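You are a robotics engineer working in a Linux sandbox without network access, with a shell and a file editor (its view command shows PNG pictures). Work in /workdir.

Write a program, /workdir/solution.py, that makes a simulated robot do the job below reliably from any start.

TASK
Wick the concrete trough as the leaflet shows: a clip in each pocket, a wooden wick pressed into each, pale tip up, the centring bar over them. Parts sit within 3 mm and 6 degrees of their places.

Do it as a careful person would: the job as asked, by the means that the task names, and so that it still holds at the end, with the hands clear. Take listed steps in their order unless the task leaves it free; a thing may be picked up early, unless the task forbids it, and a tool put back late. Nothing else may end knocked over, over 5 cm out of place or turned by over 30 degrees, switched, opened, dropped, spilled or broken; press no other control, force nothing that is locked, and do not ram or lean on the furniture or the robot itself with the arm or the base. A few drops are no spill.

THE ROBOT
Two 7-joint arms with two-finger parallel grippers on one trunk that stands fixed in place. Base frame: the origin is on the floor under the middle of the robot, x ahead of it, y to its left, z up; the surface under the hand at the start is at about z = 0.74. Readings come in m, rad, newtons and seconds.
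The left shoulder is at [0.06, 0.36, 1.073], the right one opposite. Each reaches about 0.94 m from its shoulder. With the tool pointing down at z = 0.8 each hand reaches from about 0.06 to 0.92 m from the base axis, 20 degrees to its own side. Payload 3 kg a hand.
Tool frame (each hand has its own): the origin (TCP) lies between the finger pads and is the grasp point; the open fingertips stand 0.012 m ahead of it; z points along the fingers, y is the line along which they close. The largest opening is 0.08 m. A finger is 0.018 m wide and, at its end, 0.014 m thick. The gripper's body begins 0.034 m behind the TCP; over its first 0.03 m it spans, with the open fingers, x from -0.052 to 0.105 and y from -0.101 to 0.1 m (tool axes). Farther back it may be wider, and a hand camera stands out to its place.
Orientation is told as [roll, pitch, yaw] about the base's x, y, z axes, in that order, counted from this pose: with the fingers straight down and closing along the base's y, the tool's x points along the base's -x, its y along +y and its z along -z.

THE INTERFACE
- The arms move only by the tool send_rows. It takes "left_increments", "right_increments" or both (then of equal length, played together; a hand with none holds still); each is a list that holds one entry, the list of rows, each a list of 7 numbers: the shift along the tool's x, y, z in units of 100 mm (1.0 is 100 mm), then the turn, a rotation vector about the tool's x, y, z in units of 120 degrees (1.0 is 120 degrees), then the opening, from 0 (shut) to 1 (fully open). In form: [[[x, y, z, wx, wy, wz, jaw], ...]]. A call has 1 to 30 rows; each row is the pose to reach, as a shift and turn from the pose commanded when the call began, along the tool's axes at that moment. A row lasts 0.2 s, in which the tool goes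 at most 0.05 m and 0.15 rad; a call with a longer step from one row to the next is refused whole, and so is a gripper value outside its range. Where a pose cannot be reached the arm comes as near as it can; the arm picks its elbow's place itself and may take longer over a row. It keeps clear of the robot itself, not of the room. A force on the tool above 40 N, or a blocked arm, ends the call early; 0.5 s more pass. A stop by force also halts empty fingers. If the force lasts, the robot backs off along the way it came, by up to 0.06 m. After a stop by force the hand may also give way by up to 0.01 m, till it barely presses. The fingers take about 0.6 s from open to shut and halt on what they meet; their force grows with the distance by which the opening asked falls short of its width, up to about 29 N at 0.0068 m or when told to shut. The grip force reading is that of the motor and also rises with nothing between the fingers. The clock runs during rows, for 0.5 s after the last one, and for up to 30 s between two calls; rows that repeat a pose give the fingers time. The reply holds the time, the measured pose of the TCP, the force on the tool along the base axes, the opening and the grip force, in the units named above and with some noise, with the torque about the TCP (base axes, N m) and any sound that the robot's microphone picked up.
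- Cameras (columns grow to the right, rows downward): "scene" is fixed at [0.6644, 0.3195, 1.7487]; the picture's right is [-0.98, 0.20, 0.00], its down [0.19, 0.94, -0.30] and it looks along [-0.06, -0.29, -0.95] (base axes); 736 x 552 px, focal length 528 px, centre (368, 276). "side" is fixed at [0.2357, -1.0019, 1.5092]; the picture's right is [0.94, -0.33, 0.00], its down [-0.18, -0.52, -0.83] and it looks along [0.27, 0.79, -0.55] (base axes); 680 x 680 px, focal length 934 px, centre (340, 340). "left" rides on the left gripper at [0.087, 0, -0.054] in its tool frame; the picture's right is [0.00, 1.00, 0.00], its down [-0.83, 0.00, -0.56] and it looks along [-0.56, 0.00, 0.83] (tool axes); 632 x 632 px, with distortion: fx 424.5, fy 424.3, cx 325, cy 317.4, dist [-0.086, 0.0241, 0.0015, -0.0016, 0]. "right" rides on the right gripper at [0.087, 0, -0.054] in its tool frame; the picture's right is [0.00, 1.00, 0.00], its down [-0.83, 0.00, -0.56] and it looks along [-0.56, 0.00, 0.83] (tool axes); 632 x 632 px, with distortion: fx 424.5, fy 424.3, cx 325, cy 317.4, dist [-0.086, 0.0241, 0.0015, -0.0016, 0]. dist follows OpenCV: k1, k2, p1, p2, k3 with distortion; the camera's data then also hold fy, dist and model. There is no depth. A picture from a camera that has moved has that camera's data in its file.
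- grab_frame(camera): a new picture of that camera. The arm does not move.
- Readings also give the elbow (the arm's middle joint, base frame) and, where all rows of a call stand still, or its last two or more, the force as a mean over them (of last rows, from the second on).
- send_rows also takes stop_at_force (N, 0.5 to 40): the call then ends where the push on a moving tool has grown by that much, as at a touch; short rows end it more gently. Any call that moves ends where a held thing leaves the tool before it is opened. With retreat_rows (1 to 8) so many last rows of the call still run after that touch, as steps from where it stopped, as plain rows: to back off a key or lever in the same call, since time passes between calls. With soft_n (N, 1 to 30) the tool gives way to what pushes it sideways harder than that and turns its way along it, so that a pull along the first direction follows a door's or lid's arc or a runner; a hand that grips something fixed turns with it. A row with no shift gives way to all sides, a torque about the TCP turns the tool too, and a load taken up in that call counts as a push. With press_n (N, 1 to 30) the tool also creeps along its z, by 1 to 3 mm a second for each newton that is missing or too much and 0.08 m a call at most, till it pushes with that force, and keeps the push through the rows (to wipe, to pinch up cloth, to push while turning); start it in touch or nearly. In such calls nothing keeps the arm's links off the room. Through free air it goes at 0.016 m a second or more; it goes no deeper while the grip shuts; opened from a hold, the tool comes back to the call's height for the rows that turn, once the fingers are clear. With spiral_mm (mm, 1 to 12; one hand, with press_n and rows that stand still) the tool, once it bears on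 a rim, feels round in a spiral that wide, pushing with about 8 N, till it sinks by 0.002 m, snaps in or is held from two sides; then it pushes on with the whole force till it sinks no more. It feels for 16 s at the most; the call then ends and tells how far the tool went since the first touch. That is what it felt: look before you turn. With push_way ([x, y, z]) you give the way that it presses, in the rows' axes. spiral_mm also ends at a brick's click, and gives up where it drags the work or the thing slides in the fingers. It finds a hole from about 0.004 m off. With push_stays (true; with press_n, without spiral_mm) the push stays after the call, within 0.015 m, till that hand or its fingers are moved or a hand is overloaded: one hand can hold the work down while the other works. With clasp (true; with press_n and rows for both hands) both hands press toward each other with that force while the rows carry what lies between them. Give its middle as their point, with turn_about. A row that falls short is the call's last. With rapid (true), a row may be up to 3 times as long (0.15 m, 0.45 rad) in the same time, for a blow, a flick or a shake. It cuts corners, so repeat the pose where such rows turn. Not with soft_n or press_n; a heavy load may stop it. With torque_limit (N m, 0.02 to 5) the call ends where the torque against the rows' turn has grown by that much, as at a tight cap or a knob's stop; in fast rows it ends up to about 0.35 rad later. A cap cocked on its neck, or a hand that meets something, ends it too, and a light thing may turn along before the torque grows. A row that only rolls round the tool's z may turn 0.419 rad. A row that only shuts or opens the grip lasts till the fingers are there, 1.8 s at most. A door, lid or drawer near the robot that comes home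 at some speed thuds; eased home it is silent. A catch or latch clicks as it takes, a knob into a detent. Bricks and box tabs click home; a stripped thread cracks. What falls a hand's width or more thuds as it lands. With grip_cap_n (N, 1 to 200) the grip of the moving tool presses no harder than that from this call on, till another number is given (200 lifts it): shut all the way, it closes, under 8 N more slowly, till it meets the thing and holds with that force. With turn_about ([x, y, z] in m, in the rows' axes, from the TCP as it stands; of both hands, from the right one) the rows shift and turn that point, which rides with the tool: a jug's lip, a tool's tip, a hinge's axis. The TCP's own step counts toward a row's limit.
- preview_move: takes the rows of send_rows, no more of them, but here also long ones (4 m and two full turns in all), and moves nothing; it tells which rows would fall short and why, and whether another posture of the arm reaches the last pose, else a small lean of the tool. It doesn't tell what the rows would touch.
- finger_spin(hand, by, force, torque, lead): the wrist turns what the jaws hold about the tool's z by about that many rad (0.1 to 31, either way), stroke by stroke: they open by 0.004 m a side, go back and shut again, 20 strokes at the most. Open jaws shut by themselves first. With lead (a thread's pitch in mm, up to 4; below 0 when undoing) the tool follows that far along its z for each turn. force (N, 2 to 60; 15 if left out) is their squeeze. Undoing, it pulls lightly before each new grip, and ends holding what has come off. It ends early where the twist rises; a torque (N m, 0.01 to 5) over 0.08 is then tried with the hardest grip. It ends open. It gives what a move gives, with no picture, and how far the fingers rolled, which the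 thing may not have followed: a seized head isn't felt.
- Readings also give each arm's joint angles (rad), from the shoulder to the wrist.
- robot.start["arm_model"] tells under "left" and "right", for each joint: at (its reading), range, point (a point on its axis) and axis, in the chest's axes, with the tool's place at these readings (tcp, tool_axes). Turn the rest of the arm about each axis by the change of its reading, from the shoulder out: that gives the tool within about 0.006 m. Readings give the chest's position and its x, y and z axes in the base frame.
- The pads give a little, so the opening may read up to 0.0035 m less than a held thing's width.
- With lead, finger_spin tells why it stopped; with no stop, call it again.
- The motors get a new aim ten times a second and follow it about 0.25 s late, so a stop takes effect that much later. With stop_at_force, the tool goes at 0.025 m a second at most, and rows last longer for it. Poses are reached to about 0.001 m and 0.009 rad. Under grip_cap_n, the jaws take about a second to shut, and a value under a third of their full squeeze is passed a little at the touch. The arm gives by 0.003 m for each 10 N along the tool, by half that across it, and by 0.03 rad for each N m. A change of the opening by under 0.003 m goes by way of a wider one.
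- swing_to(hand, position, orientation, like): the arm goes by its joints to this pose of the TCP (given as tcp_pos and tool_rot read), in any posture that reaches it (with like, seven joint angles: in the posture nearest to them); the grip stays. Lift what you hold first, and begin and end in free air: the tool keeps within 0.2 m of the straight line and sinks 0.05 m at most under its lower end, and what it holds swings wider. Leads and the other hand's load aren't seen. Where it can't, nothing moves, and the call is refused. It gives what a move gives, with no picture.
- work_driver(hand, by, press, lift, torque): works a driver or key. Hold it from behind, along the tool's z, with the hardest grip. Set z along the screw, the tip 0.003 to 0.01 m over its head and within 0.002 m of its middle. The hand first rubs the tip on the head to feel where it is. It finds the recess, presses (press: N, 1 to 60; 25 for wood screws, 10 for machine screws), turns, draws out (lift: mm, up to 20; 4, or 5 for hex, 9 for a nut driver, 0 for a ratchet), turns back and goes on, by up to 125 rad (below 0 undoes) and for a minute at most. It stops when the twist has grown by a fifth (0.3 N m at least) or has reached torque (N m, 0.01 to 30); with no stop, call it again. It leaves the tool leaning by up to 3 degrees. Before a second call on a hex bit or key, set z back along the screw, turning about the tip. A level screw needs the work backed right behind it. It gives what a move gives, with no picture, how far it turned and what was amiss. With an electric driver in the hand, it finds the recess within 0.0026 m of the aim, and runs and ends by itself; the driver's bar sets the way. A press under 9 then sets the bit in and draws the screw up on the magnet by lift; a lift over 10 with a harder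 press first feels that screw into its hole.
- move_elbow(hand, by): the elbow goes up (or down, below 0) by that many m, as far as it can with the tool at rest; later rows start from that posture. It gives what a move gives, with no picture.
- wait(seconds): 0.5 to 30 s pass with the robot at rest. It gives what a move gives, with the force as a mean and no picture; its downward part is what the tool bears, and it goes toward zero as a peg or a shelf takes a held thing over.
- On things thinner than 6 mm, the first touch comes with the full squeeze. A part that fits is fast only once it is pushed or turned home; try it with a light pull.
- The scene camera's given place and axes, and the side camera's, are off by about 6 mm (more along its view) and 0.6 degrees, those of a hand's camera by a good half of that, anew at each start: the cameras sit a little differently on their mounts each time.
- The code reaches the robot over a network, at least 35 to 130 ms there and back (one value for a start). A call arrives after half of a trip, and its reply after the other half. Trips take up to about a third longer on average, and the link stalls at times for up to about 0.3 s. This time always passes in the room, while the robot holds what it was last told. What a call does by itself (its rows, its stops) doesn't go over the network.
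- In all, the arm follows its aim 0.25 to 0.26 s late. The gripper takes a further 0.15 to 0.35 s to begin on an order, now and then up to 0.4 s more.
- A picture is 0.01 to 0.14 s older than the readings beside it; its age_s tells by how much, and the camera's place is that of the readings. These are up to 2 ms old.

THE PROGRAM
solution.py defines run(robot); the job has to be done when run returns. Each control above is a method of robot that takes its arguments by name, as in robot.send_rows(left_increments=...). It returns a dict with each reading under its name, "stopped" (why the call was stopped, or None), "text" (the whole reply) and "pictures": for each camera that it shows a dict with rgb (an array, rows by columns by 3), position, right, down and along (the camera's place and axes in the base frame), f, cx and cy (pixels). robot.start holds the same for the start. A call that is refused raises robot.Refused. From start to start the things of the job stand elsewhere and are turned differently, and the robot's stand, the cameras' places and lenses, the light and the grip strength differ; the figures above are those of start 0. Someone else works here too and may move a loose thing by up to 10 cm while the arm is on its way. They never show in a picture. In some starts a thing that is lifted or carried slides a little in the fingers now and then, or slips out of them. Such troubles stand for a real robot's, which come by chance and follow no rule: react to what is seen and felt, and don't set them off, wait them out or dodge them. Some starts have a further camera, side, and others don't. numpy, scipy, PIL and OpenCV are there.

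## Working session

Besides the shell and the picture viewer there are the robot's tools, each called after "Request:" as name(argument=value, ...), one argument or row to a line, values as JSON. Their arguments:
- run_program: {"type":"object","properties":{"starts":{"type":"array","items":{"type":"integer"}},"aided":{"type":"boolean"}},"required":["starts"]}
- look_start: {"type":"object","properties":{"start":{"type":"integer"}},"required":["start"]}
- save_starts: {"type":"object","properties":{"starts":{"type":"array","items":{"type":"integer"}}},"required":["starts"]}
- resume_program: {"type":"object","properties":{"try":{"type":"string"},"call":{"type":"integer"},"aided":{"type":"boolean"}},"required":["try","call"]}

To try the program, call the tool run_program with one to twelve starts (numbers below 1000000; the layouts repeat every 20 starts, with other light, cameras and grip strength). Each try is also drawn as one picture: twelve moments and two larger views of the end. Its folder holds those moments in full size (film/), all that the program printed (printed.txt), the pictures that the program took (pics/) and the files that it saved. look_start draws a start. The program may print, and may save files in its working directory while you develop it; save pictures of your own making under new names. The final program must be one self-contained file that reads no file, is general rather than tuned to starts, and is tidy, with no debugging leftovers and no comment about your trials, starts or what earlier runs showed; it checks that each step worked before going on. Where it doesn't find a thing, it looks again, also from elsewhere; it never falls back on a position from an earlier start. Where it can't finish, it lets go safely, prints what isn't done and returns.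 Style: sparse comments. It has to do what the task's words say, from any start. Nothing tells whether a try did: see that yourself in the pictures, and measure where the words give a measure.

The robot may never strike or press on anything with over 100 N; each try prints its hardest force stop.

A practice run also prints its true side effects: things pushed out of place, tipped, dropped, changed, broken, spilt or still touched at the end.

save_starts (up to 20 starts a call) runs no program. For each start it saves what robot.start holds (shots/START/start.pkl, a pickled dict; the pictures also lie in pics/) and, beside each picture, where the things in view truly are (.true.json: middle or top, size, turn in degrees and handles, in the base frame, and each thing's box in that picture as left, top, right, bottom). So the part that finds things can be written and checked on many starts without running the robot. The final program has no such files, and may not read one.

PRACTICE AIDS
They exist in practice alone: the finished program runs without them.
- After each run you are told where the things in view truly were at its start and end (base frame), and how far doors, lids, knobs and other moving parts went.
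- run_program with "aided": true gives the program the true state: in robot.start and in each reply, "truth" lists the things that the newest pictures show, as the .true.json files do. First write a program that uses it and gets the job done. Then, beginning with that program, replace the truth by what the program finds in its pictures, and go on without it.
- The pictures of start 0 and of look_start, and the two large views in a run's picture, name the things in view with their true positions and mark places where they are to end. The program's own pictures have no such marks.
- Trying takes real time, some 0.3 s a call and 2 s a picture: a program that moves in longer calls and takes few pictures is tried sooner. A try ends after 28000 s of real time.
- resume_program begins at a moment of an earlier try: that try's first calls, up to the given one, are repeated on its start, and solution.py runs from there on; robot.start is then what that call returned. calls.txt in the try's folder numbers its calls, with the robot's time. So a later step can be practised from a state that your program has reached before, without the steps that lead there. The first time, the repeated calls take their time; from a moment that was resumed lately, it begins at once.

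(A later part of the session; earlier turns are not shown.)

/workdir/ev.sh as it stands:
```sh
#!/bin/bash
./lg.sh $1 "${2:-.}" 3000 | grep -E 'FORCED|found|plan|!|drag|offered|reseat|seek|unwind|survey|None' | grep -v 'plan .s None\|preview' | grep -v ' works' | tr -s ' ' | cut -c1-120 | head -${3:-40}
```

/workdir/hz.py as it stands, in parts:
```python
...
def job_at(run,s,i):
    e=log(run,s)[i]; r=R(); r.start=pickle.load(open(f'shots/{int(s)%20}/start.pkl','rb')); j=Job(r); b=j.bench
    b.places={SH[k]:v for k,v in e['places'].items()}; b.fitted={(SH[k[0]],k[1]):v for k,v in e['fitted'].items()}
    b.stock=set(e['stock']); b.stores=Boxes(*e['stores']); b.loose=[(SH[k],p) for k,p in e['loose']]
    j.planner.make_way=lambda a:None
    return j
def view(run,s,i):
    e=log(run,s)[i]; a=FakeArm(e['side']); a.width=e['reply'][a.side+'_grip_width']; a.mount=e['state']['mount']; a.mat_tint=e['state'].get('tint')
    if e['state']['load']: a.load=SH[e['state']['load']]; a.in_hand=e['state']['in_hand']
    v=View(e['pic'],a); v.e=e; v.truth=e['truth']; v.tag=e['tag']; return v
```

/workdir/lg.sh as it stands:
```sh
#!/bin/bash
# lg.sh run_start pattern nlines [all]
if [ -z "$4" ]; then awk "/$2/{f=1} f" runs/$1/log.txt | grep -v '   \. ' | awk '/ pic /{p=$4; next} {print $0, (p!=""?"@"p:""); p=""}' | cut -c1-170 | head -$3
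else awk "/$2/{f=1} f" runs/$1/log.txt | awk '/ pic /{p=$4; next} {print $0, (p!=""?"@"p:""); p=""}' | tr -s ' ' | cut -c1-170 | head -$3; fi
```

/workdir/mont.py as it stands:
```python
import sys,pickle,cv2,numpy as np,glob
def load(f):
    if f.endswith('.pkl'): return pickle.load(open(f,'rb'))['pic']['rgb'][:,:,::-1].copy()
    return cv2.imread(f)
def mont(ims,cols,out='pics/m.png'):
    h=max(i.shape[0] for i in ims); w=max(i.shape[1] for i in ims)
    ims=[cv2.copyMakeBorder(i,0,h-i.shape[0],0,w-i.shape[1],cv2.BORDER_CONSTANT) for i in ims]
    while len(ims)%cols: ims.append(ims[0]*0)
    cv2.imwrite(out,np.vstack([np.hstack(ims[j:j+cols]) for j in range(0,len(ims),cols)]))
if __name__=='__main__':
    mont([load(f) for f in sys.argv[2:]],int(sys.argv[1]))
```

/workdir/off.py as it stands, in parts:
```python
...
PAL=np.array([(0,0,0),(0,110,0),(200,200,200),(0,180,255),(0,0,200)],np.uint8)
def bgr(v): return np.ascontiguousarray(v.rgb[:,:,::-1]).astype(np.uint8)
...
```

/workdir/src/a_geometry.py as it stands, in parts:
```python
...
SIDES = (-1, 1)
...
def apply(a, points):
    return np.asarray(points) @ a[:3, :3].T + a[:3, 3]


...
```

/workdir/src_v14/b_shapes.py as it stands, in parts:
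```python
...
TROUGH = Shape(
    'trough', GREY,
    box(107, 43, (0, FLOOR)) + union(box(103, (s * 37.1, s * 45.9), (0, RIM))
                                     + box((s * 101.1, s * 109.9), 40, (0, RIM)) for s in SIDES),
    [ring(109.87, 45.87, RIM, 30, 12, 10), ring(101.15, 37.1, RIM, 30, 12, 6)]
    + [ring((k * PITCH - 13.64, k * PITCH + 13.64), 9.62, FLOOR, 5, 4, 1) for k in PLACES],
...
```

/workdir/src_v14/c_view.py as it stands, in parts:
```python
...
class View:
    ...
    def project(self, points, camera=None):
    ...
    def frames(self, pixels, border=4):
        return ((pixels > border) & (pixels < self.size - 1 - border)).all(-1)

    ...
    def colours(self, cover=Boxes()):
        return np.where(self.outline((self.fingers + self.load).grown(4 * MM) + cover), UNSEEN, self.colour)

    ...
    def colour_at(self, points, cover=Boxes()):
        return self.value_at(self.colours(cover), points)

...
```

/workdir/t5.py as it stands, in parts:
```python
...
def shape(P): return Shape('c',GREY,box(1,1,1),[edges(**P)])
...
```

Request:
run_program(
  starts=[1,3,5,7,10,11],
  aided=true,
)

```text
start 1: the program ran to its end; ended at 1349 s after 2334 calls; force stops 0; side effects: none; picture: runs/019_start1/film.png
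truly, at the start (base frame, m): concrete trough middle [0.628, 0.144, 0.763], turned -96.0 degrees; wick clip middle [0.673, 0.331, 0.751], turned 26.0 degrees; wick clip middle [0.641, 0.568, 0.751], turned 124.0 degrees; wick clip middle [0.565, 0.533, 0.751], turned 111.0 degrees; centring bar middle [0.466, -0.121, 0.748], turned 19.0 degrees; wooden wick middle [0.789, -0.085, 0.781], turned -127.0 degrees; wooden wick middle [0.759, -0.125, 0.781], turned -127.0 degrees; wooden wick middle [0.729, -0.165, 0.781], turned -127.0 degrees; wick block middle [0.76, -0.125, 0.753], turned -127.0 degrees; sealed wax carton middle [0.938, -0.35, 0.81], turned -96.0 degrees
truly, at the end (base frame, m): concrete trough middle [0.627, 0.143, 0.763], turned -96.0 degrees; wick clip middle [0.62, 0.081, 0.758], turned -96.0 degrees; wick clip middle [0.634, 0.205, 0.758], turned 84.0 degrees; wick clip middle [0.627, 0.143, 0.758], turned 84.0 degrees; centring bar middle [0.595, 0.097, 0.801], turned 77.0 degrees; wooden wick middle [0.634, 0.205, 0.786], turned -96.0 degrees; wooden wick middle [0.627, 0.143, 0.786], turned -96.0 degrees; wooden wick middle [0.62, 0.081, 0.786], turned -96.0 degrees
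forced centring bar 0.83
Setback: dropped for a test.
Setback: the wick was not found.
Setback: the right arm did not get there.
Setback: the left arm did not get there.
Setback: the right arm did not get there.
Setback: the left arm did not get there.
Setback: the right arm did not get there.
Setback: the left arm did not get there.
Setback: the right arm did not get there.
Setback: the left arm did not get there.
Setback: the right arm did not get there.
Setback: the left arm did not get there.
Not done: 1 x wick not in place, 1 x centring bar not in place.
cpu 332 s, robot 1349 s, 187 pictures

start 3: the program ran to its end; ended at 812 s after 633 calls; force stops 0; side effects: none; picture: runs/019_start3/film.png
truly, at the start (base frame, m): concrete trough middle [0.525, 0.029, 0.763], turned -173.0 degrees; wick clip middle [0.692, 0.199, 0.751], turned -60.0 degrees; wick clip middle [0.572, 0.13, 0.751], turned -30.0 degrees; wick clip middle [0.687, 0.09, 0.751], turned 93.0 degrees; centring bar middle [0.49, -0.219, 0.748], turned 105.0 degrees; wooden wick middle [0.677, -0.193, 0.781], turned -92.0 degrees; wooden wick middle [0.676, -0.243, 0.781], turned -92.0 degrees; wooden wick middle [0.674, -0.293, 0.781], turned -92.0 degrees; leaflet middle [0.859, -0.057, 0.873], turned -89.0 degrees; wick block middle [0.677, -0.243, 0.753], turned -92.0 degrees
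truly, at the end (base frame, m): concrete trough middle [0.462, -0.044, 0.763], turned -173.0 degrees; wick clip middle [0.401, -0.051, 0.758], turned -173.0 degrees; wick clip middle [0.524, -0.036, 0.758], turned 7.0 degrees; wick clip middle [0.462, -0.044, 0.758], turned 7.0 degrees; centring bar middle [0.483, -0.195, 0.754], turned 62.0 degrees; wooden wick middle [0.524, -0.036, 0.786], turned -173.0 degrees; wooden wick middle [0.462, -0.044, 0.786], turned -173.0 degrees; wooden wick middle [0.401, -0.051, 0.786], turned -173.0 degrees
Setback: the trough is not where it was.
forced centring bar 0.40
Setback: dropped for a test.
Setback: the trough is not where it was.
Setback: the right arm did not get there.
Setback: the trough is not where it was.
Setback: the trough is not where it was.
Setback: the trough is not where it was.
Setback: the trough is not where it was.
Setback: the trough is not where it was.
Setback: the trough is not where it was.
Setback: the trough is not where it was.
Setback: the trough is not where it was.
Not done: 1 x centring bar not in place.
cpu 155 s, robot 812 s, 130 pictures

start 5: the program ran to its end; ended at 881 s after 464 calls; force stops 0; side effects: none; picture: runs/019_start5/film.png
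truly, at the start (base frame, m): concrete trough middle [0.662, 0.182, 0.763], turned -107.0 degrees; wick clip middle [0.505, -0.028, 0.751], turned 92.0 degrees; wick clip middle [0.456, 0.124, 0.751], turned -36.0 degrees; wick clip middle [0.549, 0.046, 0.751], turned -123.0 degrees; centring bar middle [0.347, -0.073, 0.748], turned 149.0 degrees; wooden wick middle [0.668, -0.076, 0.781], turned -102.0 degrees; wooden wick middle [0.658, -0.125, 0.781], turned -102.0 degrees; wooden wick middle [0.647, -0.174, 0.781], turned -102.0 degrees; wick block middle [0.659, -0.125, 0.753], turned -102.0 degrees; sealed wax carton middle [0.888, -0.4, 0.81], turned -96.0 degrees; leaflet middle [0.869, 0.097, 0.873], turned -94.0 degrees; wooden lid middle [0.888, 0.52, 0.819], turned -96.0 degrees; candle middle [0.888, 0.52, 0.78], turned -96.0 degrees
truly, at the end (base frame, m): 
Setback: the trough is not where it was.
forced centring bar 0.75
Setback: dropped for a test.
Setback: the fingers cannot get at the centring bar.
Setback: the fingers cannot get at the centring bar.
Setback: the fingers cannot get at the centring bar.
Setback: the fingers cannot get at the centring bar.
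Setback: the fingers cannot get at the centring bar.
Setback: the fingers cannot get at the centring bar.
Setback: the fingers cannot get at the centring bar.
Setback: the fingers cannot get at the centring bar.
Setback: the fingers cannot get at the centring bar.
Setback: the fingers cannot get at the centring bar.
Not done: 1 x centring bar not in place.
cpu 304 s, robot 881 s, 126 pictures

start 7: the program ran to its end; ended at 487 s after 345 calls; force stops 0; side effects: none; picture: runs/019_start7/film.png
truly, at the start (base frame, m): concrete trough middle [0.425, 0.017, 0.763], turned -99.0 degrees; wick clip middle [0.657, 0.059, 0.751], turned 135.0 degrees; wick clip middle [0.487, 0.198, 0.751], turned 114.0 degrees; wick clip middle [0.659, 0.13, 0.751], turned -141.0 degrees; centring bar middle [0.525, -0.31, 0.748], turned -64.0 degrees; wooden wick middle [0.652, -0.231, 0.781], turned -97.0 degrees; wooden wick middle [0.646, -0.281, 0.781], turned -97.0 degrees; wooden wick middle [0.64, -0.331, 0.781], turned -97.0 degrees; wick block middle [0.647, -0.281, 0.753], turned -97.0 degrees; leaflet middle [0.831, -0.015, 0.873], turned -84.0 degrees; wooden lid middle [0.888, 0.37, 0.819], turned -96.0 degrees
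truly, at the end (base frame, m): concrete trough middle [0.424, 0.017, 0.763], turned -99.0 degrees; wick clip middle [0.424, 0.017, 0.758], turned 81.0 degrees; wick clip middle [0.415, -0.044, 0.758], turned 81.0 degrees; wick clip middle [0.434, 0.079, 0.758], turned -99.0 degrees; centring bar middle [0.425, 0.018, 0.785], turned -99.0 degrees; wooden wick middle [0.415, -0.044, 0.786], turned -99.0 degrees; wooden wick middle [0.424, 0.017, 0.786], turned -99.0 degrees; wooden wick middle [0.434, 0.079, 0.786], turned -99.0 degrees
forced centring bar 0.46
Setback: dropped for a test.
The trough is wicked.
cpu 53 s, robot 487 s, 87 pictures

start 10: the program ran to its end; ended at 942 s after 455 calls; force stops 0; side effects: none; picture: runs/019_start10/film.png
truly, at the start (base frame, m): concrete trough middle [0.518, 0.286, 0.763], turned -94.0 degrees; wick clip middle [0.676, 0.107, 0.751], turned 37.0 degrees; wick clip middle [0.621, 0.195, 0.751], turned -89.0 degrees; wick clip middle [0.682, 0.236, 0.751], turned -128.0 degrees; centring bar middle [0.506, 0.024, 0.748], turned 177.0 degrees; wooden wick middle [0.617, -0.201, 0.781], turned -87.0 degrees; wooden wick middle [0.619, -0.251, 0.781], turned -87.0 degrees; wooden wick middle [0.622, -0.301, 0.781], turned -87.0 degrees; wick block middle [0.621, -0.251, 0.753], turned -87.0 degrees
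truly, at the end (base frame, m): concrete trough middle [0.514, 0.286, 0.763], turned -93.0 degrees; wick clip middle [0.518, 0.349, 0.758], turned 87.0 degrees; wick clip middle [0.511, 0.224, 0.758], turned -93.0 degrees; wick clip middle [0.515, 0.286, 0.758], turned -93.0 degrees; centring bar middle [0.534, 0.151, 0.748], turned 169.0 degrees; wooden wick middle [0.511, 0.224, 0.786], turned -93.0 degrees; wooden wick middle [0.515, 0.286, 0.786], turned -93.0 degrees; wooden wick middle [0.518, 0.349, 0.786], turned -94.0 degrees
Setback: the left hand touched something on its way.
forced centring bar 0.48
Setback: dropped for a test.
Setback: the fingers cannot get at the centring bar.
Setback: the fingers cannot get at the centring bar.
Setback: the fingers cannot get at the centring bar.
Setback: the fingers cannot get at the centring bar.
Setback: the fingers cannot get at the centring bar.
Setback: the fingers cannot get at the centring bar.
Setback: the fingers cannot get at the centring bar.
Setback: the fingers cannot get at the centring bar.
Setback: the fingers cannot get at the centring bar.
Setback: the fingers cannot get at the centring bar.
Not done: 1 x centring bar not in place.
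cpu 306 s, robot 942 s, 115 pictures

start 11: the program ran to its end; ended at 902 s after 572 calls; force stops 0; side effects: none; picture: runs/019_start11/film.png
truly, at the start (base frame, m): concrete trough middle [0.487, 0.211, 0.763], turned 10.0 degrees; wick clip middle [0.772, 0.185, 0.751], turned -86.0 degrees; wick clip middle [0.653, 0.074, 0.751], turned 10.0 degrees; wick clip middle [0.684, 0.39, 0.751], turned 49.0 degrees; centring bar middle [0.404, -0.139, 0.748], turned -40.0 degrees; wooden wick middle [0.671, -0.096, 0.781], turned -89.0 degrees; wooden wick middle [0.672, -0.146, 0.781], turned -89.0 degrees; wooden wick middle [0.674, -0.196, 0.781], turned -89.0 degrees; wick block middle [0.673, -0.146, 0.753], turned -89.0 degrees; leaflet middle [0.822, -0.064, 0.873], turned -90.0 degrees; wooden lid middle [0.888, 0.47, 0.819], turned -96.0 degrees
truly, at the end (base frame, m): concrete trough middle [0.487, 0.21, 0.763], turned 10.0 degrees; wick clip middle [0.425, 0.201, 0.758], turned 10.0 degrees; wick clip middle [0.547, 0.221, 0.758], turned 10.0 degrees; wick clip middle [0.487, 0.211, 0.758], turned 10.0 degrees; centring bar middle [0.488, 0.21, 0.785], turned 9.0 degrees; wooden wick middle [0.487, 0.211, 0.786], turned 10.0 degrees; wooden wick middle [0.425, 0.201, 0.786], turned 10.0 degrees; wooden wick middle [0.547, 0.221, 0.786], turned 10.0 degrees
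Setback: the clip slipped out of the fingers.
forced centring bar 0.53
Setback: dropped for a test.
The trough is wicked.
cpu 107 s, robot 902 s, 122 pictures
```

```bash
cd /workdir; for s in 1 3 5 10; do echo S$s; ./ev.sh 019_start$s FORCED 6; done; cat > g8.py <<'EOF'
# g8.py size run:start:idx ...  raw pictures
import pickle,sys,cv2,numpy as np
from mont import mont
ims=[];sz=int(sys.argv[1])
for a in sys.argv[3:]:
    r,s,I=a.split(':'); L=pickle.load(open(f'runs/{r}_start{s}/log.pkl','rb'))
    for i in I.split(','):
        im=cv2.resize(cv2.convertScaleAbs(np.asarray(L[int(i)]['pic']['rgb'])[:,:,::-1],alpha=1.2),(sz,sz),interpolation=cv2.INTER_AREA); cv2.putText(im,f"{s}:{i} {L[int(i)]['tag']}",(2,14),0,.5,(0,255,255)); ims.append(im)
mont(ims,int(sys.argv[2]))
EOF
for s in 1 3 5 10; do awk '/FORCED/{f=1} f&&/ pic /{print $4; exit}' runs/019_start$s/log.txt; done
```

```text
S1
 429.9 FORCED DROP centring bar 0.83 
 431.6 ! Slip('dropped for a test') 
 441.7 seen wick None 
 454.5 seen wick None 
 478.2 found wick None @84
 489.9 found wick None @87
S3
 506.4 FORCED DROP centring bar 0.40 
 508.0 ! Slip('dropped for a test') 
 527.3 found centring bar [ 475.02 -146.85 782.92] tilt 101 like 0.72 sup 0.55 11s [ -0.02 -0.15 0.08 100. ] @86
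 527.3 plan 0s right w8/20 [31. 0. 13.] lean 11>11 tilt 101 [ 472.75 -195.85 786.82] 
 542.7 ! Setback('the trough is not where it was') @87
 542.7 > seek trough 
S5
 472.2 FORCED DROP centring bar 0.75 
 473.6 ! Slip('dropped for a test') 
 494.2 found centring bar [554.09 117.28 738.81] tilt 0 like 0.95 sup 0.76 10s [ 0.91 -1.28 9.19 180. ] @95
 494.2 > drag centring bar 
 546.4 found centring bar [576.44 152.41 739.04] tilt 1 like 0.88 sup 0.65 11s @98
 546.4 > drag centring bar 
S10
 499.3 FORCED DROP centring bar 0.48 
 500.7 ! Slip('dropped for a test') 
 523.6 found centring bar [490.95 111.94 739.28] tilt 1 like 0.97 sup 0.73 11s [ 1.05 0.06 8.72 180. ] @81
 523.6 > drag centring bar 
 579.5 found centring bar [533.31 150.92 739.26] tilt 2 like 0.95 sup 0.74 11s [ 0.69 0.08 8.74 180. ] @84
 607.2 found centring bar [533.01 150.82 739.65] tilt 0 like 0.91 sup 0.78 10s [ 0.99 0.18 8.35 180. ] @87
73
81
90
76
```

```bash
cd /workdir && python g8.py 400 4 019:1:73,75 019:3:85,87 019:5:94,95 019:10:80,81; for s in 7 11; do ./ev.sh 019_start$s FORCED 9; done; ./lg.sh 019_start10 . 900 all | grep -B5 -m1 'touched' | cut -c1-130
```

```text
 403.5 FORCED DROP centring bar 0.46 
 405.1 ! Slip('dropped for a test') 
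 426.9 found centring bar [ 486. -156.59 748.22] tilt 1 like 1.11 sup 0.96 9s [ 0. 0.59 -0.22 0. ] @78
 810.3 FORCED DROP centring bar 0.53 
 811.8 ! Slip('dropped for a test') 
 836.9 found centring bar [445.32 48.55 749.07] tilt 1 like 1.12 sup 0.96 12s [ 0.68 -0.55 -1.07 0. ] @113
 401.4 #261 . l 13 [ 614.7 -305.8 860. ] w13.9 e-11.5,-4.3,-0.3 
 401.4 meas wick block [-0.71 -0.53 0.16 0.01 0. -0.33] sup 1.00 @63
 404.2 #263 . l 6 [ 616. -304.8 834. ] w13.9 e-9.7,-4.0,-0.9 stop=5 
 404.2 meas wick block [ 0.09 -0.19 -0.07 -0.01 0.01 0.04] sup 1.00 @64
 406.1 #265 . l 13 [ 619.2 -302.1 829.1] w13.9 e-6.0,-0.8,28.3 stop=5 STOP the force on the tool ch 
 406.1 ! Setback('the left hand touched something on its way') 
```

View /workdir/pics/m.png

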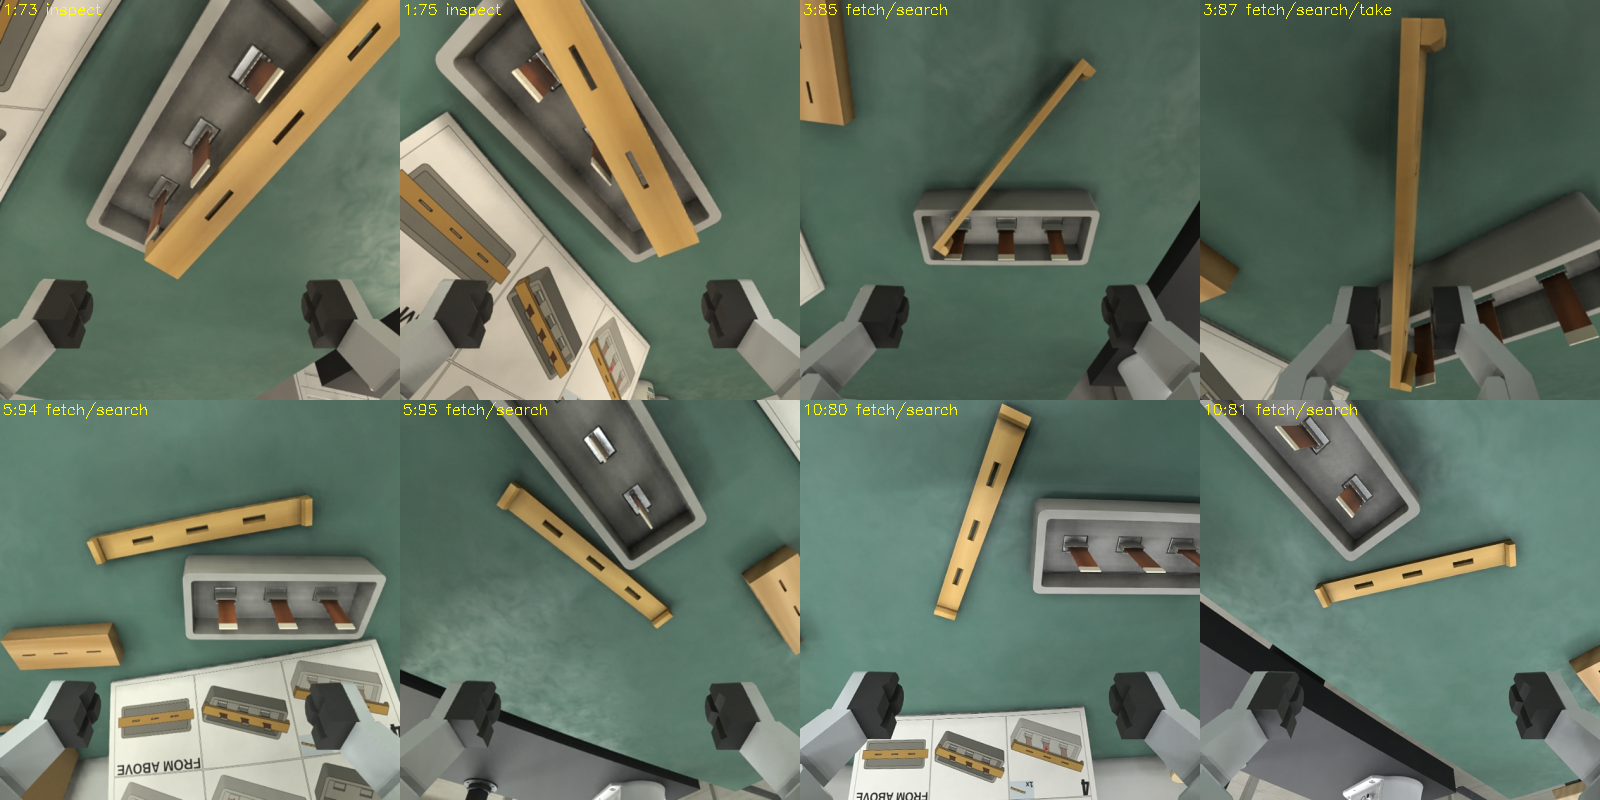

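```bash
cd /workdir && ./lg.sh 019_start1 'wick was not found' 2000 | grep -v '^ *$' | cut -c1-150 | awk '!/preview/ || c++<2' | head -14; ./ev.sh 019_start3 '542.7 > seek' 14;  cat > g9.py <<'EOF'
from hz import *
j=job_at('019',3,87); v=view('019',3,87); T=j.bench.places[TROUGH]; shape=TROUGH
spread = np.array(list(product(np.linspace(-1, 1, 13), SIDES, [0]))); points = spread * np.maximum(shape.patch.halves[0] - 0.014, 0.006)
P=apply(T @ shape.patch.frames[0], points); print(v.colour_at(P), v.mat_tint)
im=PAL[v.colours()].copy()
for q in v.project(P): cv2.circle(im,(int(q[0]),int(q[1])),2,(255,0,255),-1)
b=bgr(v); w=view('019',10,80); c=bgr(w)
mont([cv2.resize(im,(420,420)),cv2.resize(b[10:130,290:410],(420,420),interpolation=cv2.INTER_CUBIC),cv2.resize(c[0:170,240:410],(420,420),interpolation=cv2.INTER_CUBIC)],3)
EOF
python g9.py
```

```text
 489.9 !  Setback('the wick was not found') 
 489.9 > survey 
 489.9 #342 preview right hand would fall short: row 8, 9, 10 (row 8: joint 2, 7 at its end (1 is at the shoulder); short by 0.014 m and 1.134 rad; an
 489.9 #343 preview right hand would fall short: row 9, 10, 11, 12 (row 9: joint 2, 7 at its end (1 is at the shoulder); short by 0.002 m and 1.222 ra
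 489.9 !  Cramp('the right arm did not get there') 
 489.9 > unwind right 
 503.0 > survey 
 539.3 > fetch wick @99
 539.3 > search wick  
 559.0   found wick None @102
 570.2   found wick None @105
 582.3   found wick None @108
 594.4   found wick None @111
 638.7   found wick None @114
 542.7 > seek trough 
 553.9 found centring bar [ 474.98 -146.93 783.27] tilt 101 like 0.72 sup 0.51 11s [ 0.02 -0.07 -0.27 100. ] @91
 569.3 plan 0s left w8/20 [31. 0. 13.] lean 11>11 tilt 101 [ 352.75 -195.86 786.86] 
 585.6 plan 0s left w8/20 [31.16 1.48 13. ] lean 4>4 tilt 90 [ 352.59 -195.83 784.96] 
 616.6 found centring bar None @97
 651.1 found centring bar [ 362.18 -195.17 781.2 ] tilt 113 like 0.69 sup 0.58 13s [ 2.82 -0.83 -3.2 98. ] @100
 651.1 ! Cramp('the right arm did not get there') 
 651.1 > unwind right 
 695.0 found centring bar [ 364.28 -195.3 779.2 ] tilt 103 like 0.72 sup 0.53 11s [ 0.72 -0.7 -1.2 98. ] @103
 695.0 plan 0s right w8/20 [-31. 0. 13.] lean 13>13 tilt 103 [ 472.67 -196.18 782.65] 
 721.0 plan 0s right w8/20 [30.51 0.36 13. ] lean 1>1 tilt 90 [ 472.45 -196.09 779.4 ] 
 743.5 ! Setback('the trough is not where it was') @108
 743.5 > seek trough 
 752.6 ! Setback('the trough is not where it was') @111
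[3 0 0 0 0 3 0 1 0 0 0 0 0 0 0 1 2 2 2 2 4 1 2 2 0 0] [-0.25 -0.1 ]
```

View /workdir/pics/m.png

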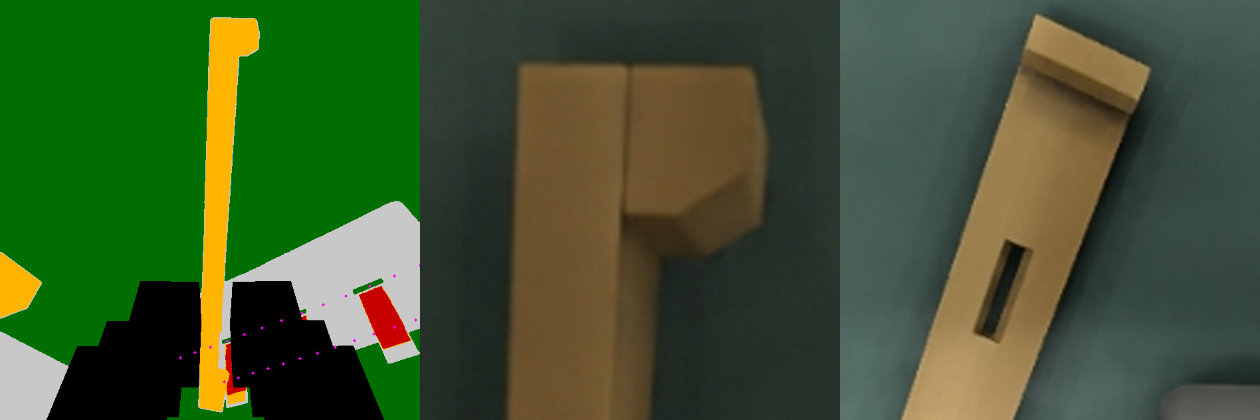

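```bash
cd /workdir && wc -l src/*.py && cat src/a_geometry.py src/b_shapes.py
```

```text
  218 src/a_geometry.py
   75 src/b_shapes.py
  194 src/c_view.py
  211 src/d_find.py
  164 src/e_arm.py
  157 src/f_bench.py
  216 src/g_grasp.py
  499 src/h_job.py
 1734 total
"""Wick the concrete trough: a clip in each pocket, a wick pressed into each clip, the centring bar on top.

Parts are found by colour and measured by fitting their edges in the hand cameras, whose mounts are first
calibrated on the trough. Poses are 4 x 4 matrices in metres; shapes are written in millimetres.
"""
from collections import namedtuple
from itertools import islice, product

import cv2
import numpy as np
from scipy import ndimage
from scipy.optimize import least_squares
from scipy.spatial.transform import Rotation

MM = 1e-3
DEG = np.pi / 180
TABLE = 0.74
UP = np.array([0.0, 0.0, 1.0])
SIDES = (-1, 1)
WORK_AREA = (0.2, 1.1, -0.75, 0.75)


class Setback(Exception):
    """A step did not work and may be tried again."""


class Slip(Setback):
    """The fingers have lost their load."""


class Cramp(Setback):
    """An arm cannot get where it should."""

    def __init__(self, arm):
        super().__init__(f'the {arm.side} arm did not get there')
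        self.arm = arm


# ---------------------------------------------------------------- geometry

def pose(position=(0, 0, 0), turn=(0, 0, 0)):
    out = np.eye(4)
    out[:3, :3] = turn if np.ndim(turn) == 2 else cv2.Rodrigues(np.array(turn, float))[0]
    out[:3, 3] = position
    return out


def inv(a):
    return pose(-a[:3, :3].T @ a[:3, 3], a[:3, :3].T)


def apply(a, points):
    return np.asarray(points) @ a[:3, :3].T + a[:3, 3]


def shifted(a, by):
    return pose(a[:3, 3] + by, a[:3, :3])


def rotvec(a):
    return Rotation.from_matrix(a[:3, :3]).as_rotvec()


def norm(v):
    return np.linalg.norm(v, axis=-1)


def unit(v):
    return v / (norm(v)[..., None] + 1e-12)


def distance(a, b):
    return norm(a[:3, 3] - b[:3, 3])


def heading(v):
    return np.arctan2(v[1], v[0])


def lean(a):
    return np.arccos(np.clip(a[2, 2], -1, 1))


def wrap(angle, middle=0.0):
    return (angle - middle + np.pi) % (2 * np.pi) - np.pi + middle


def on_table(x, y, yaw=0.0):
    return pose((x, y, TABLE), (0, 0, yaw))


def levelled(a):
    return on_table(a[0, 3], a[1, 3], heading(a[:3, 0]))


HALF_TURN = pose(turn=(0, 0, np.pi))
TOOL_DOWN = pose(turn=(0, np.pi, 0))
CAMERA = pose((0.0868, 0, -0.0536), (0, -0.5963, 0)) @ pose(turn=(0, 0, np.pi / 2))


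def either_way(place):
    return [place, place @ HALF_TURN]


def nearest_way(place, like):
    return place if place[:3, 0] @ like[:3, 0] > 0 else place @ HALF_TURN


def tool_pose(position, yaw=0.0, tilt=(0, 0, 0)):
    return pose(position, tilt) @ pose(turn=(0, 0, yaw)) @ TOOL_DOWN


def yaw_and_tilt(tool):
    back = -tool[:3, 2]
    tilt = unit(np.cross(UP, back)) * np.arccos(np.clip(back[2], -1, 1))
    return heading(-(pose(turn=-tilt) @ tool)[:3, 0]), tilt


class Boxes:
    """A solid made of oriented boxes."""

    def __init__(self, frames=(), halves=()):
        self.frames = np.reshape(frames, (-1, 4, 4))
        self.halves = np.reshape(halves, (-1, 3))

    def __add__(self, other):
        return Boxes(np.concatenate([self.frames, other.frames]), np.concatenate([self.halves, other.halves]))

    def at(self, place):
        return Boxes(place @ self.frames, self.halves)

    def grown(self, by):
        return Boxes(self.frames, self.halves + by)

    def corners(self):
        signs = np.array(list(product(SIDES, repeat=3)))
        return [apply(frame, signs * half) for frame, half in zip(self.frames, self.halves)]

    def lowest(self):
        return (self.frames[:, 2, 3] - (np.abs(self.frames[:, 2, :3]) * self.halves).sum(1)).min()

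    def local(self, points):
        return (np.reshape(points, (1, -1, 3)) - self.frames[:, None, :3, 3]) @ self.frames[:, :3, :3]

    def contain(self, points):
        return (np.abs(self.local(points)) < self.halves[:, None]).all(2).any(0)

    def hide(self, points, eye):
        start = self.local(eye)
        way = self.local(points) - start + 1e-12
        a, b = (-self.halves[:, None] - start) / way, (self.halves[:, None] - start) / way
        enter, leave = np.minimum(a, b).max(2), np.maximum(a, b).min(2)
        return ((enter < leave) & (enter < 1) & (enter > 0)).any(0)

    def gap(self, other):
        """Least separation from another solid by the separating axis test; below 0 they overlap."""
        n, m = len(self.halves), len(other.halves)
        if not n or not m:
            return np.inf
        a = np.broadcast_to(self.frames[:, None, :3, :3].swapaxes(2, 3), (n, m, 3, 3))
        b = np.broadcast_to(other.frames[None, :, :3, :3].swapaxes(2, 3), (n, m, 3, 3))
        crossed = np.cross(a[:, :, :, None], b[:, :, None]).reshape(n, m, 9, 3)
        axes = np.concatenate([a, b, unit(crossed + 1e-7 * UP)], 2)
        between = other.frames[None, :, :3, 3] - self.frames[:, None, :3, 3]
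        apart = np.abs((axes * between[:, :, None]).sum(3))
        apart -= (np.abs(axes @ a.swapaxes(2, 3)) * self.halves[:, None, None]).sum(3)
        apart -= (np.abs(axes @ b.swapaxes(2, 3)) * other.halves[None, :, None]).sum(3)
        return apart.max(2).min()


def span(extent):
    return sorted(extent) if np.ndim(extent) else (-extent, extent)


def box(x, y, z):
    """Each extent is a (from, to) pair or a half width."""
    ends = np.array([span(x), span(y), span(z)]) * MM
    return Boxes(pose(ends.mean(1)), (ends[:, 1] - ends[:, 0]) / 2)


def union(solids):
    return sum(solids, Boxes())


def line(a, b, count, inset=0.0, shade=0):
    """Edge samples: a point, a direction and the brighter side (1 right, -1 left, 0 either)."""
    a, b = np.array(a) * MM, np.array(b) * MM
    way = unit(b - a)
    points = np.linspace(a + way * inset * MM, b - way * inset * MM, 2 * count + 1)[1::2]
    return np.hstack([points, np.tile([*way, shade], (count, 1))])


def ring(x, y, z, along, across, inset=0.0, inside=0):
    x, y, shades = span(x), span(y), (inside, -inside)
    return np.vstack([line((x[0], v, z), (x[1], v, z), along, inset, -shade) for v, shade in zip(y, shades)]
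                     + [line((u, y[0], z), (u, y[1], z), across, inset, shade) for u, shade in zip(x, shades)])


def posts(x, y, z, count):
    return np.vstack([line((u, v, z[0]), (u, v, z[1]), count) for u in span(x) for v in span(y)])


def fingers(opening):
    half = opening / 2 / MM
    return union(box(8.8, (s * half, s * (half + 13.4)), (-6, 11.5))
                 + box(10, (s * (half + 6), s * (half + 20)), (-15, -6))
                 + box(10.5, (s * (half + 10), s * (half + 26)), (-36, -15)) for s in SIDES)


HAND_BODY = (box(21, 103, (-125, -34)) + box((-53, -20), 18, (-83, -45)) + box(45, 45, (-290, -92))
             + box(30, (0, 95), (-155, -110)) + box((20, 85), 7, (-100, -68))
             + box(15, 14, (-28, 0)).at(CAMERA))


def hand_solid(tool, opening):
    return (HAND_BODY + fingers(opening)).at(tool)


# ---------------------------------------------------------------- the parts

UNSEEN, MAT, GREY, WOOD, BROWN = range(5)


class Shape:
    """A part's solid and edges. The origin is the middle of its foot, with x along it and z up."""

    def __init__(self, name, colour, solid, edges, patch=None):
        self.name, self.colour, self.solid, self.edges = name, colour, solid, np.vstack(edges)
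        self.patch = patch
        corners = np.vstack(solid.corners())
        self.middle = (corners.max(0) + corners.min(0)) / 2


PITCH, BLOCK_PITCH = 62, 50
RIM, FLOOR, POCKET_FLOOR = 46, 12.85, 7.3
CLIP_BASE, CLIP_TOP = 5, 22
WICK_PALE, WICK_TOP = 59, 66
BAR_UNDER, BAR_TOP = 9, 17
SLOT_FLOOR, BLOCK_TOP = 8, 26
PLACES = (-1, 0, 1)

TROUGH = Shape(
    'trough', GREY,
    box(107, 43, (0, FLOOR)) + union(box(103, (s * 37.1, s * 45.9), (0, RIM))
                                     + box((s * 101.1, s * 109.9), 40, (0, RIM)) for s in SIDES),
    [ring(109.87, 45.87, RIM, 30, 12, 10), ring(101.15, 37.1, RIM, 30, 12, 6)]
    + [ring((k * PITCH - 13.64, k * PITCH + 13.64), 9.62, FLOOR, 5, 4, 1) for k in PLACES],
    patch=box(110, 46, (RIM, RIM)))
TROUGH_SIDES = Shape('trough', GREY, TROUGH.solid, [ring(100, y, RIM, 30, 0) for y in (37.1, 45.87)])
BLOCK = Shape(
    'wick block', WOOD, box(80, 30, (0, BLOCK_TOP)),
    [ring(80, 30, BLOCK_TOP, 30, 14), ring(80, 30, 0, 10, 4)],
    patch=box(80, 30, (BLOCK_TOP, BLOCK_TOP)))
BAR = Shape(
    'centring bar', WOOD,
    box(120.8, 14, (BAR_UNDER, BAR_TOP)) + union(box((s * 111, s * 120.8), 14, (0, 10)) for s in SIDES),
    [ring(120.8, 14, BAR_TOP, 60, 8), ring(120.8, 14, BAR_UNDER, 20, 0, 11), ring(120.8, 14, 0, 0, 4)]
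    + [ring((k * PITCH - 12, k * PITCH + 12), 1.8, BAR_TOP, 10, 4, 0.8, -1) for k in PLACES],
    patch=box(121, 14, (BAR_TOP, BAR_TOP)))
WICK = Shape(
    'wick', BROWN, box(9.5, 0.8, (0, WICK_TOP)),
    [posts(9.5, 0.8, (0, WICK_TOP), 22)] + [ring(9.5, 0.8, z, 8, 2, 0.7) for z in (0, WICK_PALE, WICK_TOP)])
CLIP = Shape(
    'clip', GREY, box(13, 9, (0, CLIP_BASE)) + box(12, 2.8, (CLIP_BASE - 1, CLIP_TOP)),
    [ring(12.8, 8.8, 0.3, 8, 6, 1), ring(12.9, 8.9, CLIP_BASE - 0.3, 12, 9, 1), posts(12.7, 8.7, (1, 4), 2),
     ring(12, 2.7, CLIP_BASE, 6, 0), ring(12, 3.6, CLIP_TOP, 12, 0)]
    + [line((x, s * 2.7, CLIP_BASE), (x, s * 3.6, CLIP_TOP), 7) for x in (-12, 12) for s in SIDES])
HELD_CLIP = Shape(
    'clip', GREY, box(1, 1, (1, 2)),
    [line((-12.8, -7, 0.3), (-12.8, 7, 0.3), 10), line((-11.3, -0.6, 19.9), (-11.3, 0.6, 19.9), 3, 0, -1)]
    + [edge for s in SIDES for edge in (
        line((-12, s * 9, 1.2), (-12, s * 9, 3.8), 4), line((-12, s * 2.6, 5), (-12, s * 3.67, 22), 10, 1, s),
        line((-12, s * 0.9, 17.8), (-12, s * 2.72, 22), 5, 0.8), line((12, s * 1.8, 19.9), (12, s * 2.72, 22), 4, 0.3),
        line((-5, s * 0.9, 17.8), (10, s * 0.9, 17.8), 8, 0, -s))])
LEAFLET = Shape(
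    'leaflet', GREY,
    box(210, (0, 10), (-3, 302)).at(pose((0, -0.095, 0.003), (-29.2 * DEG, 0, 0))) + box(210, (-45, 97), (0, 85))
    + box(210, (10, 85), (0, 185)),
    [line((-210, -95, 3), (210, -95, 3), 50), line((-210, 52, 266), (210, 52, 266), 20)]
    + [line((x, -95, 3), (x, 52, 266), 30) for x in (-210, 210)],
    patch=box(210, (-96, -46), (0, 0)))
SEAT_HEIGHT = {CLIP: POCKET_FLOOR, WICK: POCKET_FLOOR + CLIP_BASE, BAR: RIM - BAR_UNDER}


def seat(shape, k):
    """Where a part belongs in the trough's frame."""
    return pose((k * PITCH * MM, 0, SEAT_HEIGHT[shape] * MM))


def block_seat(block, k):
    return block @ pose((k * BLOCK_PITCH * MM, 0, SLOT_FLOOR * MM))
```

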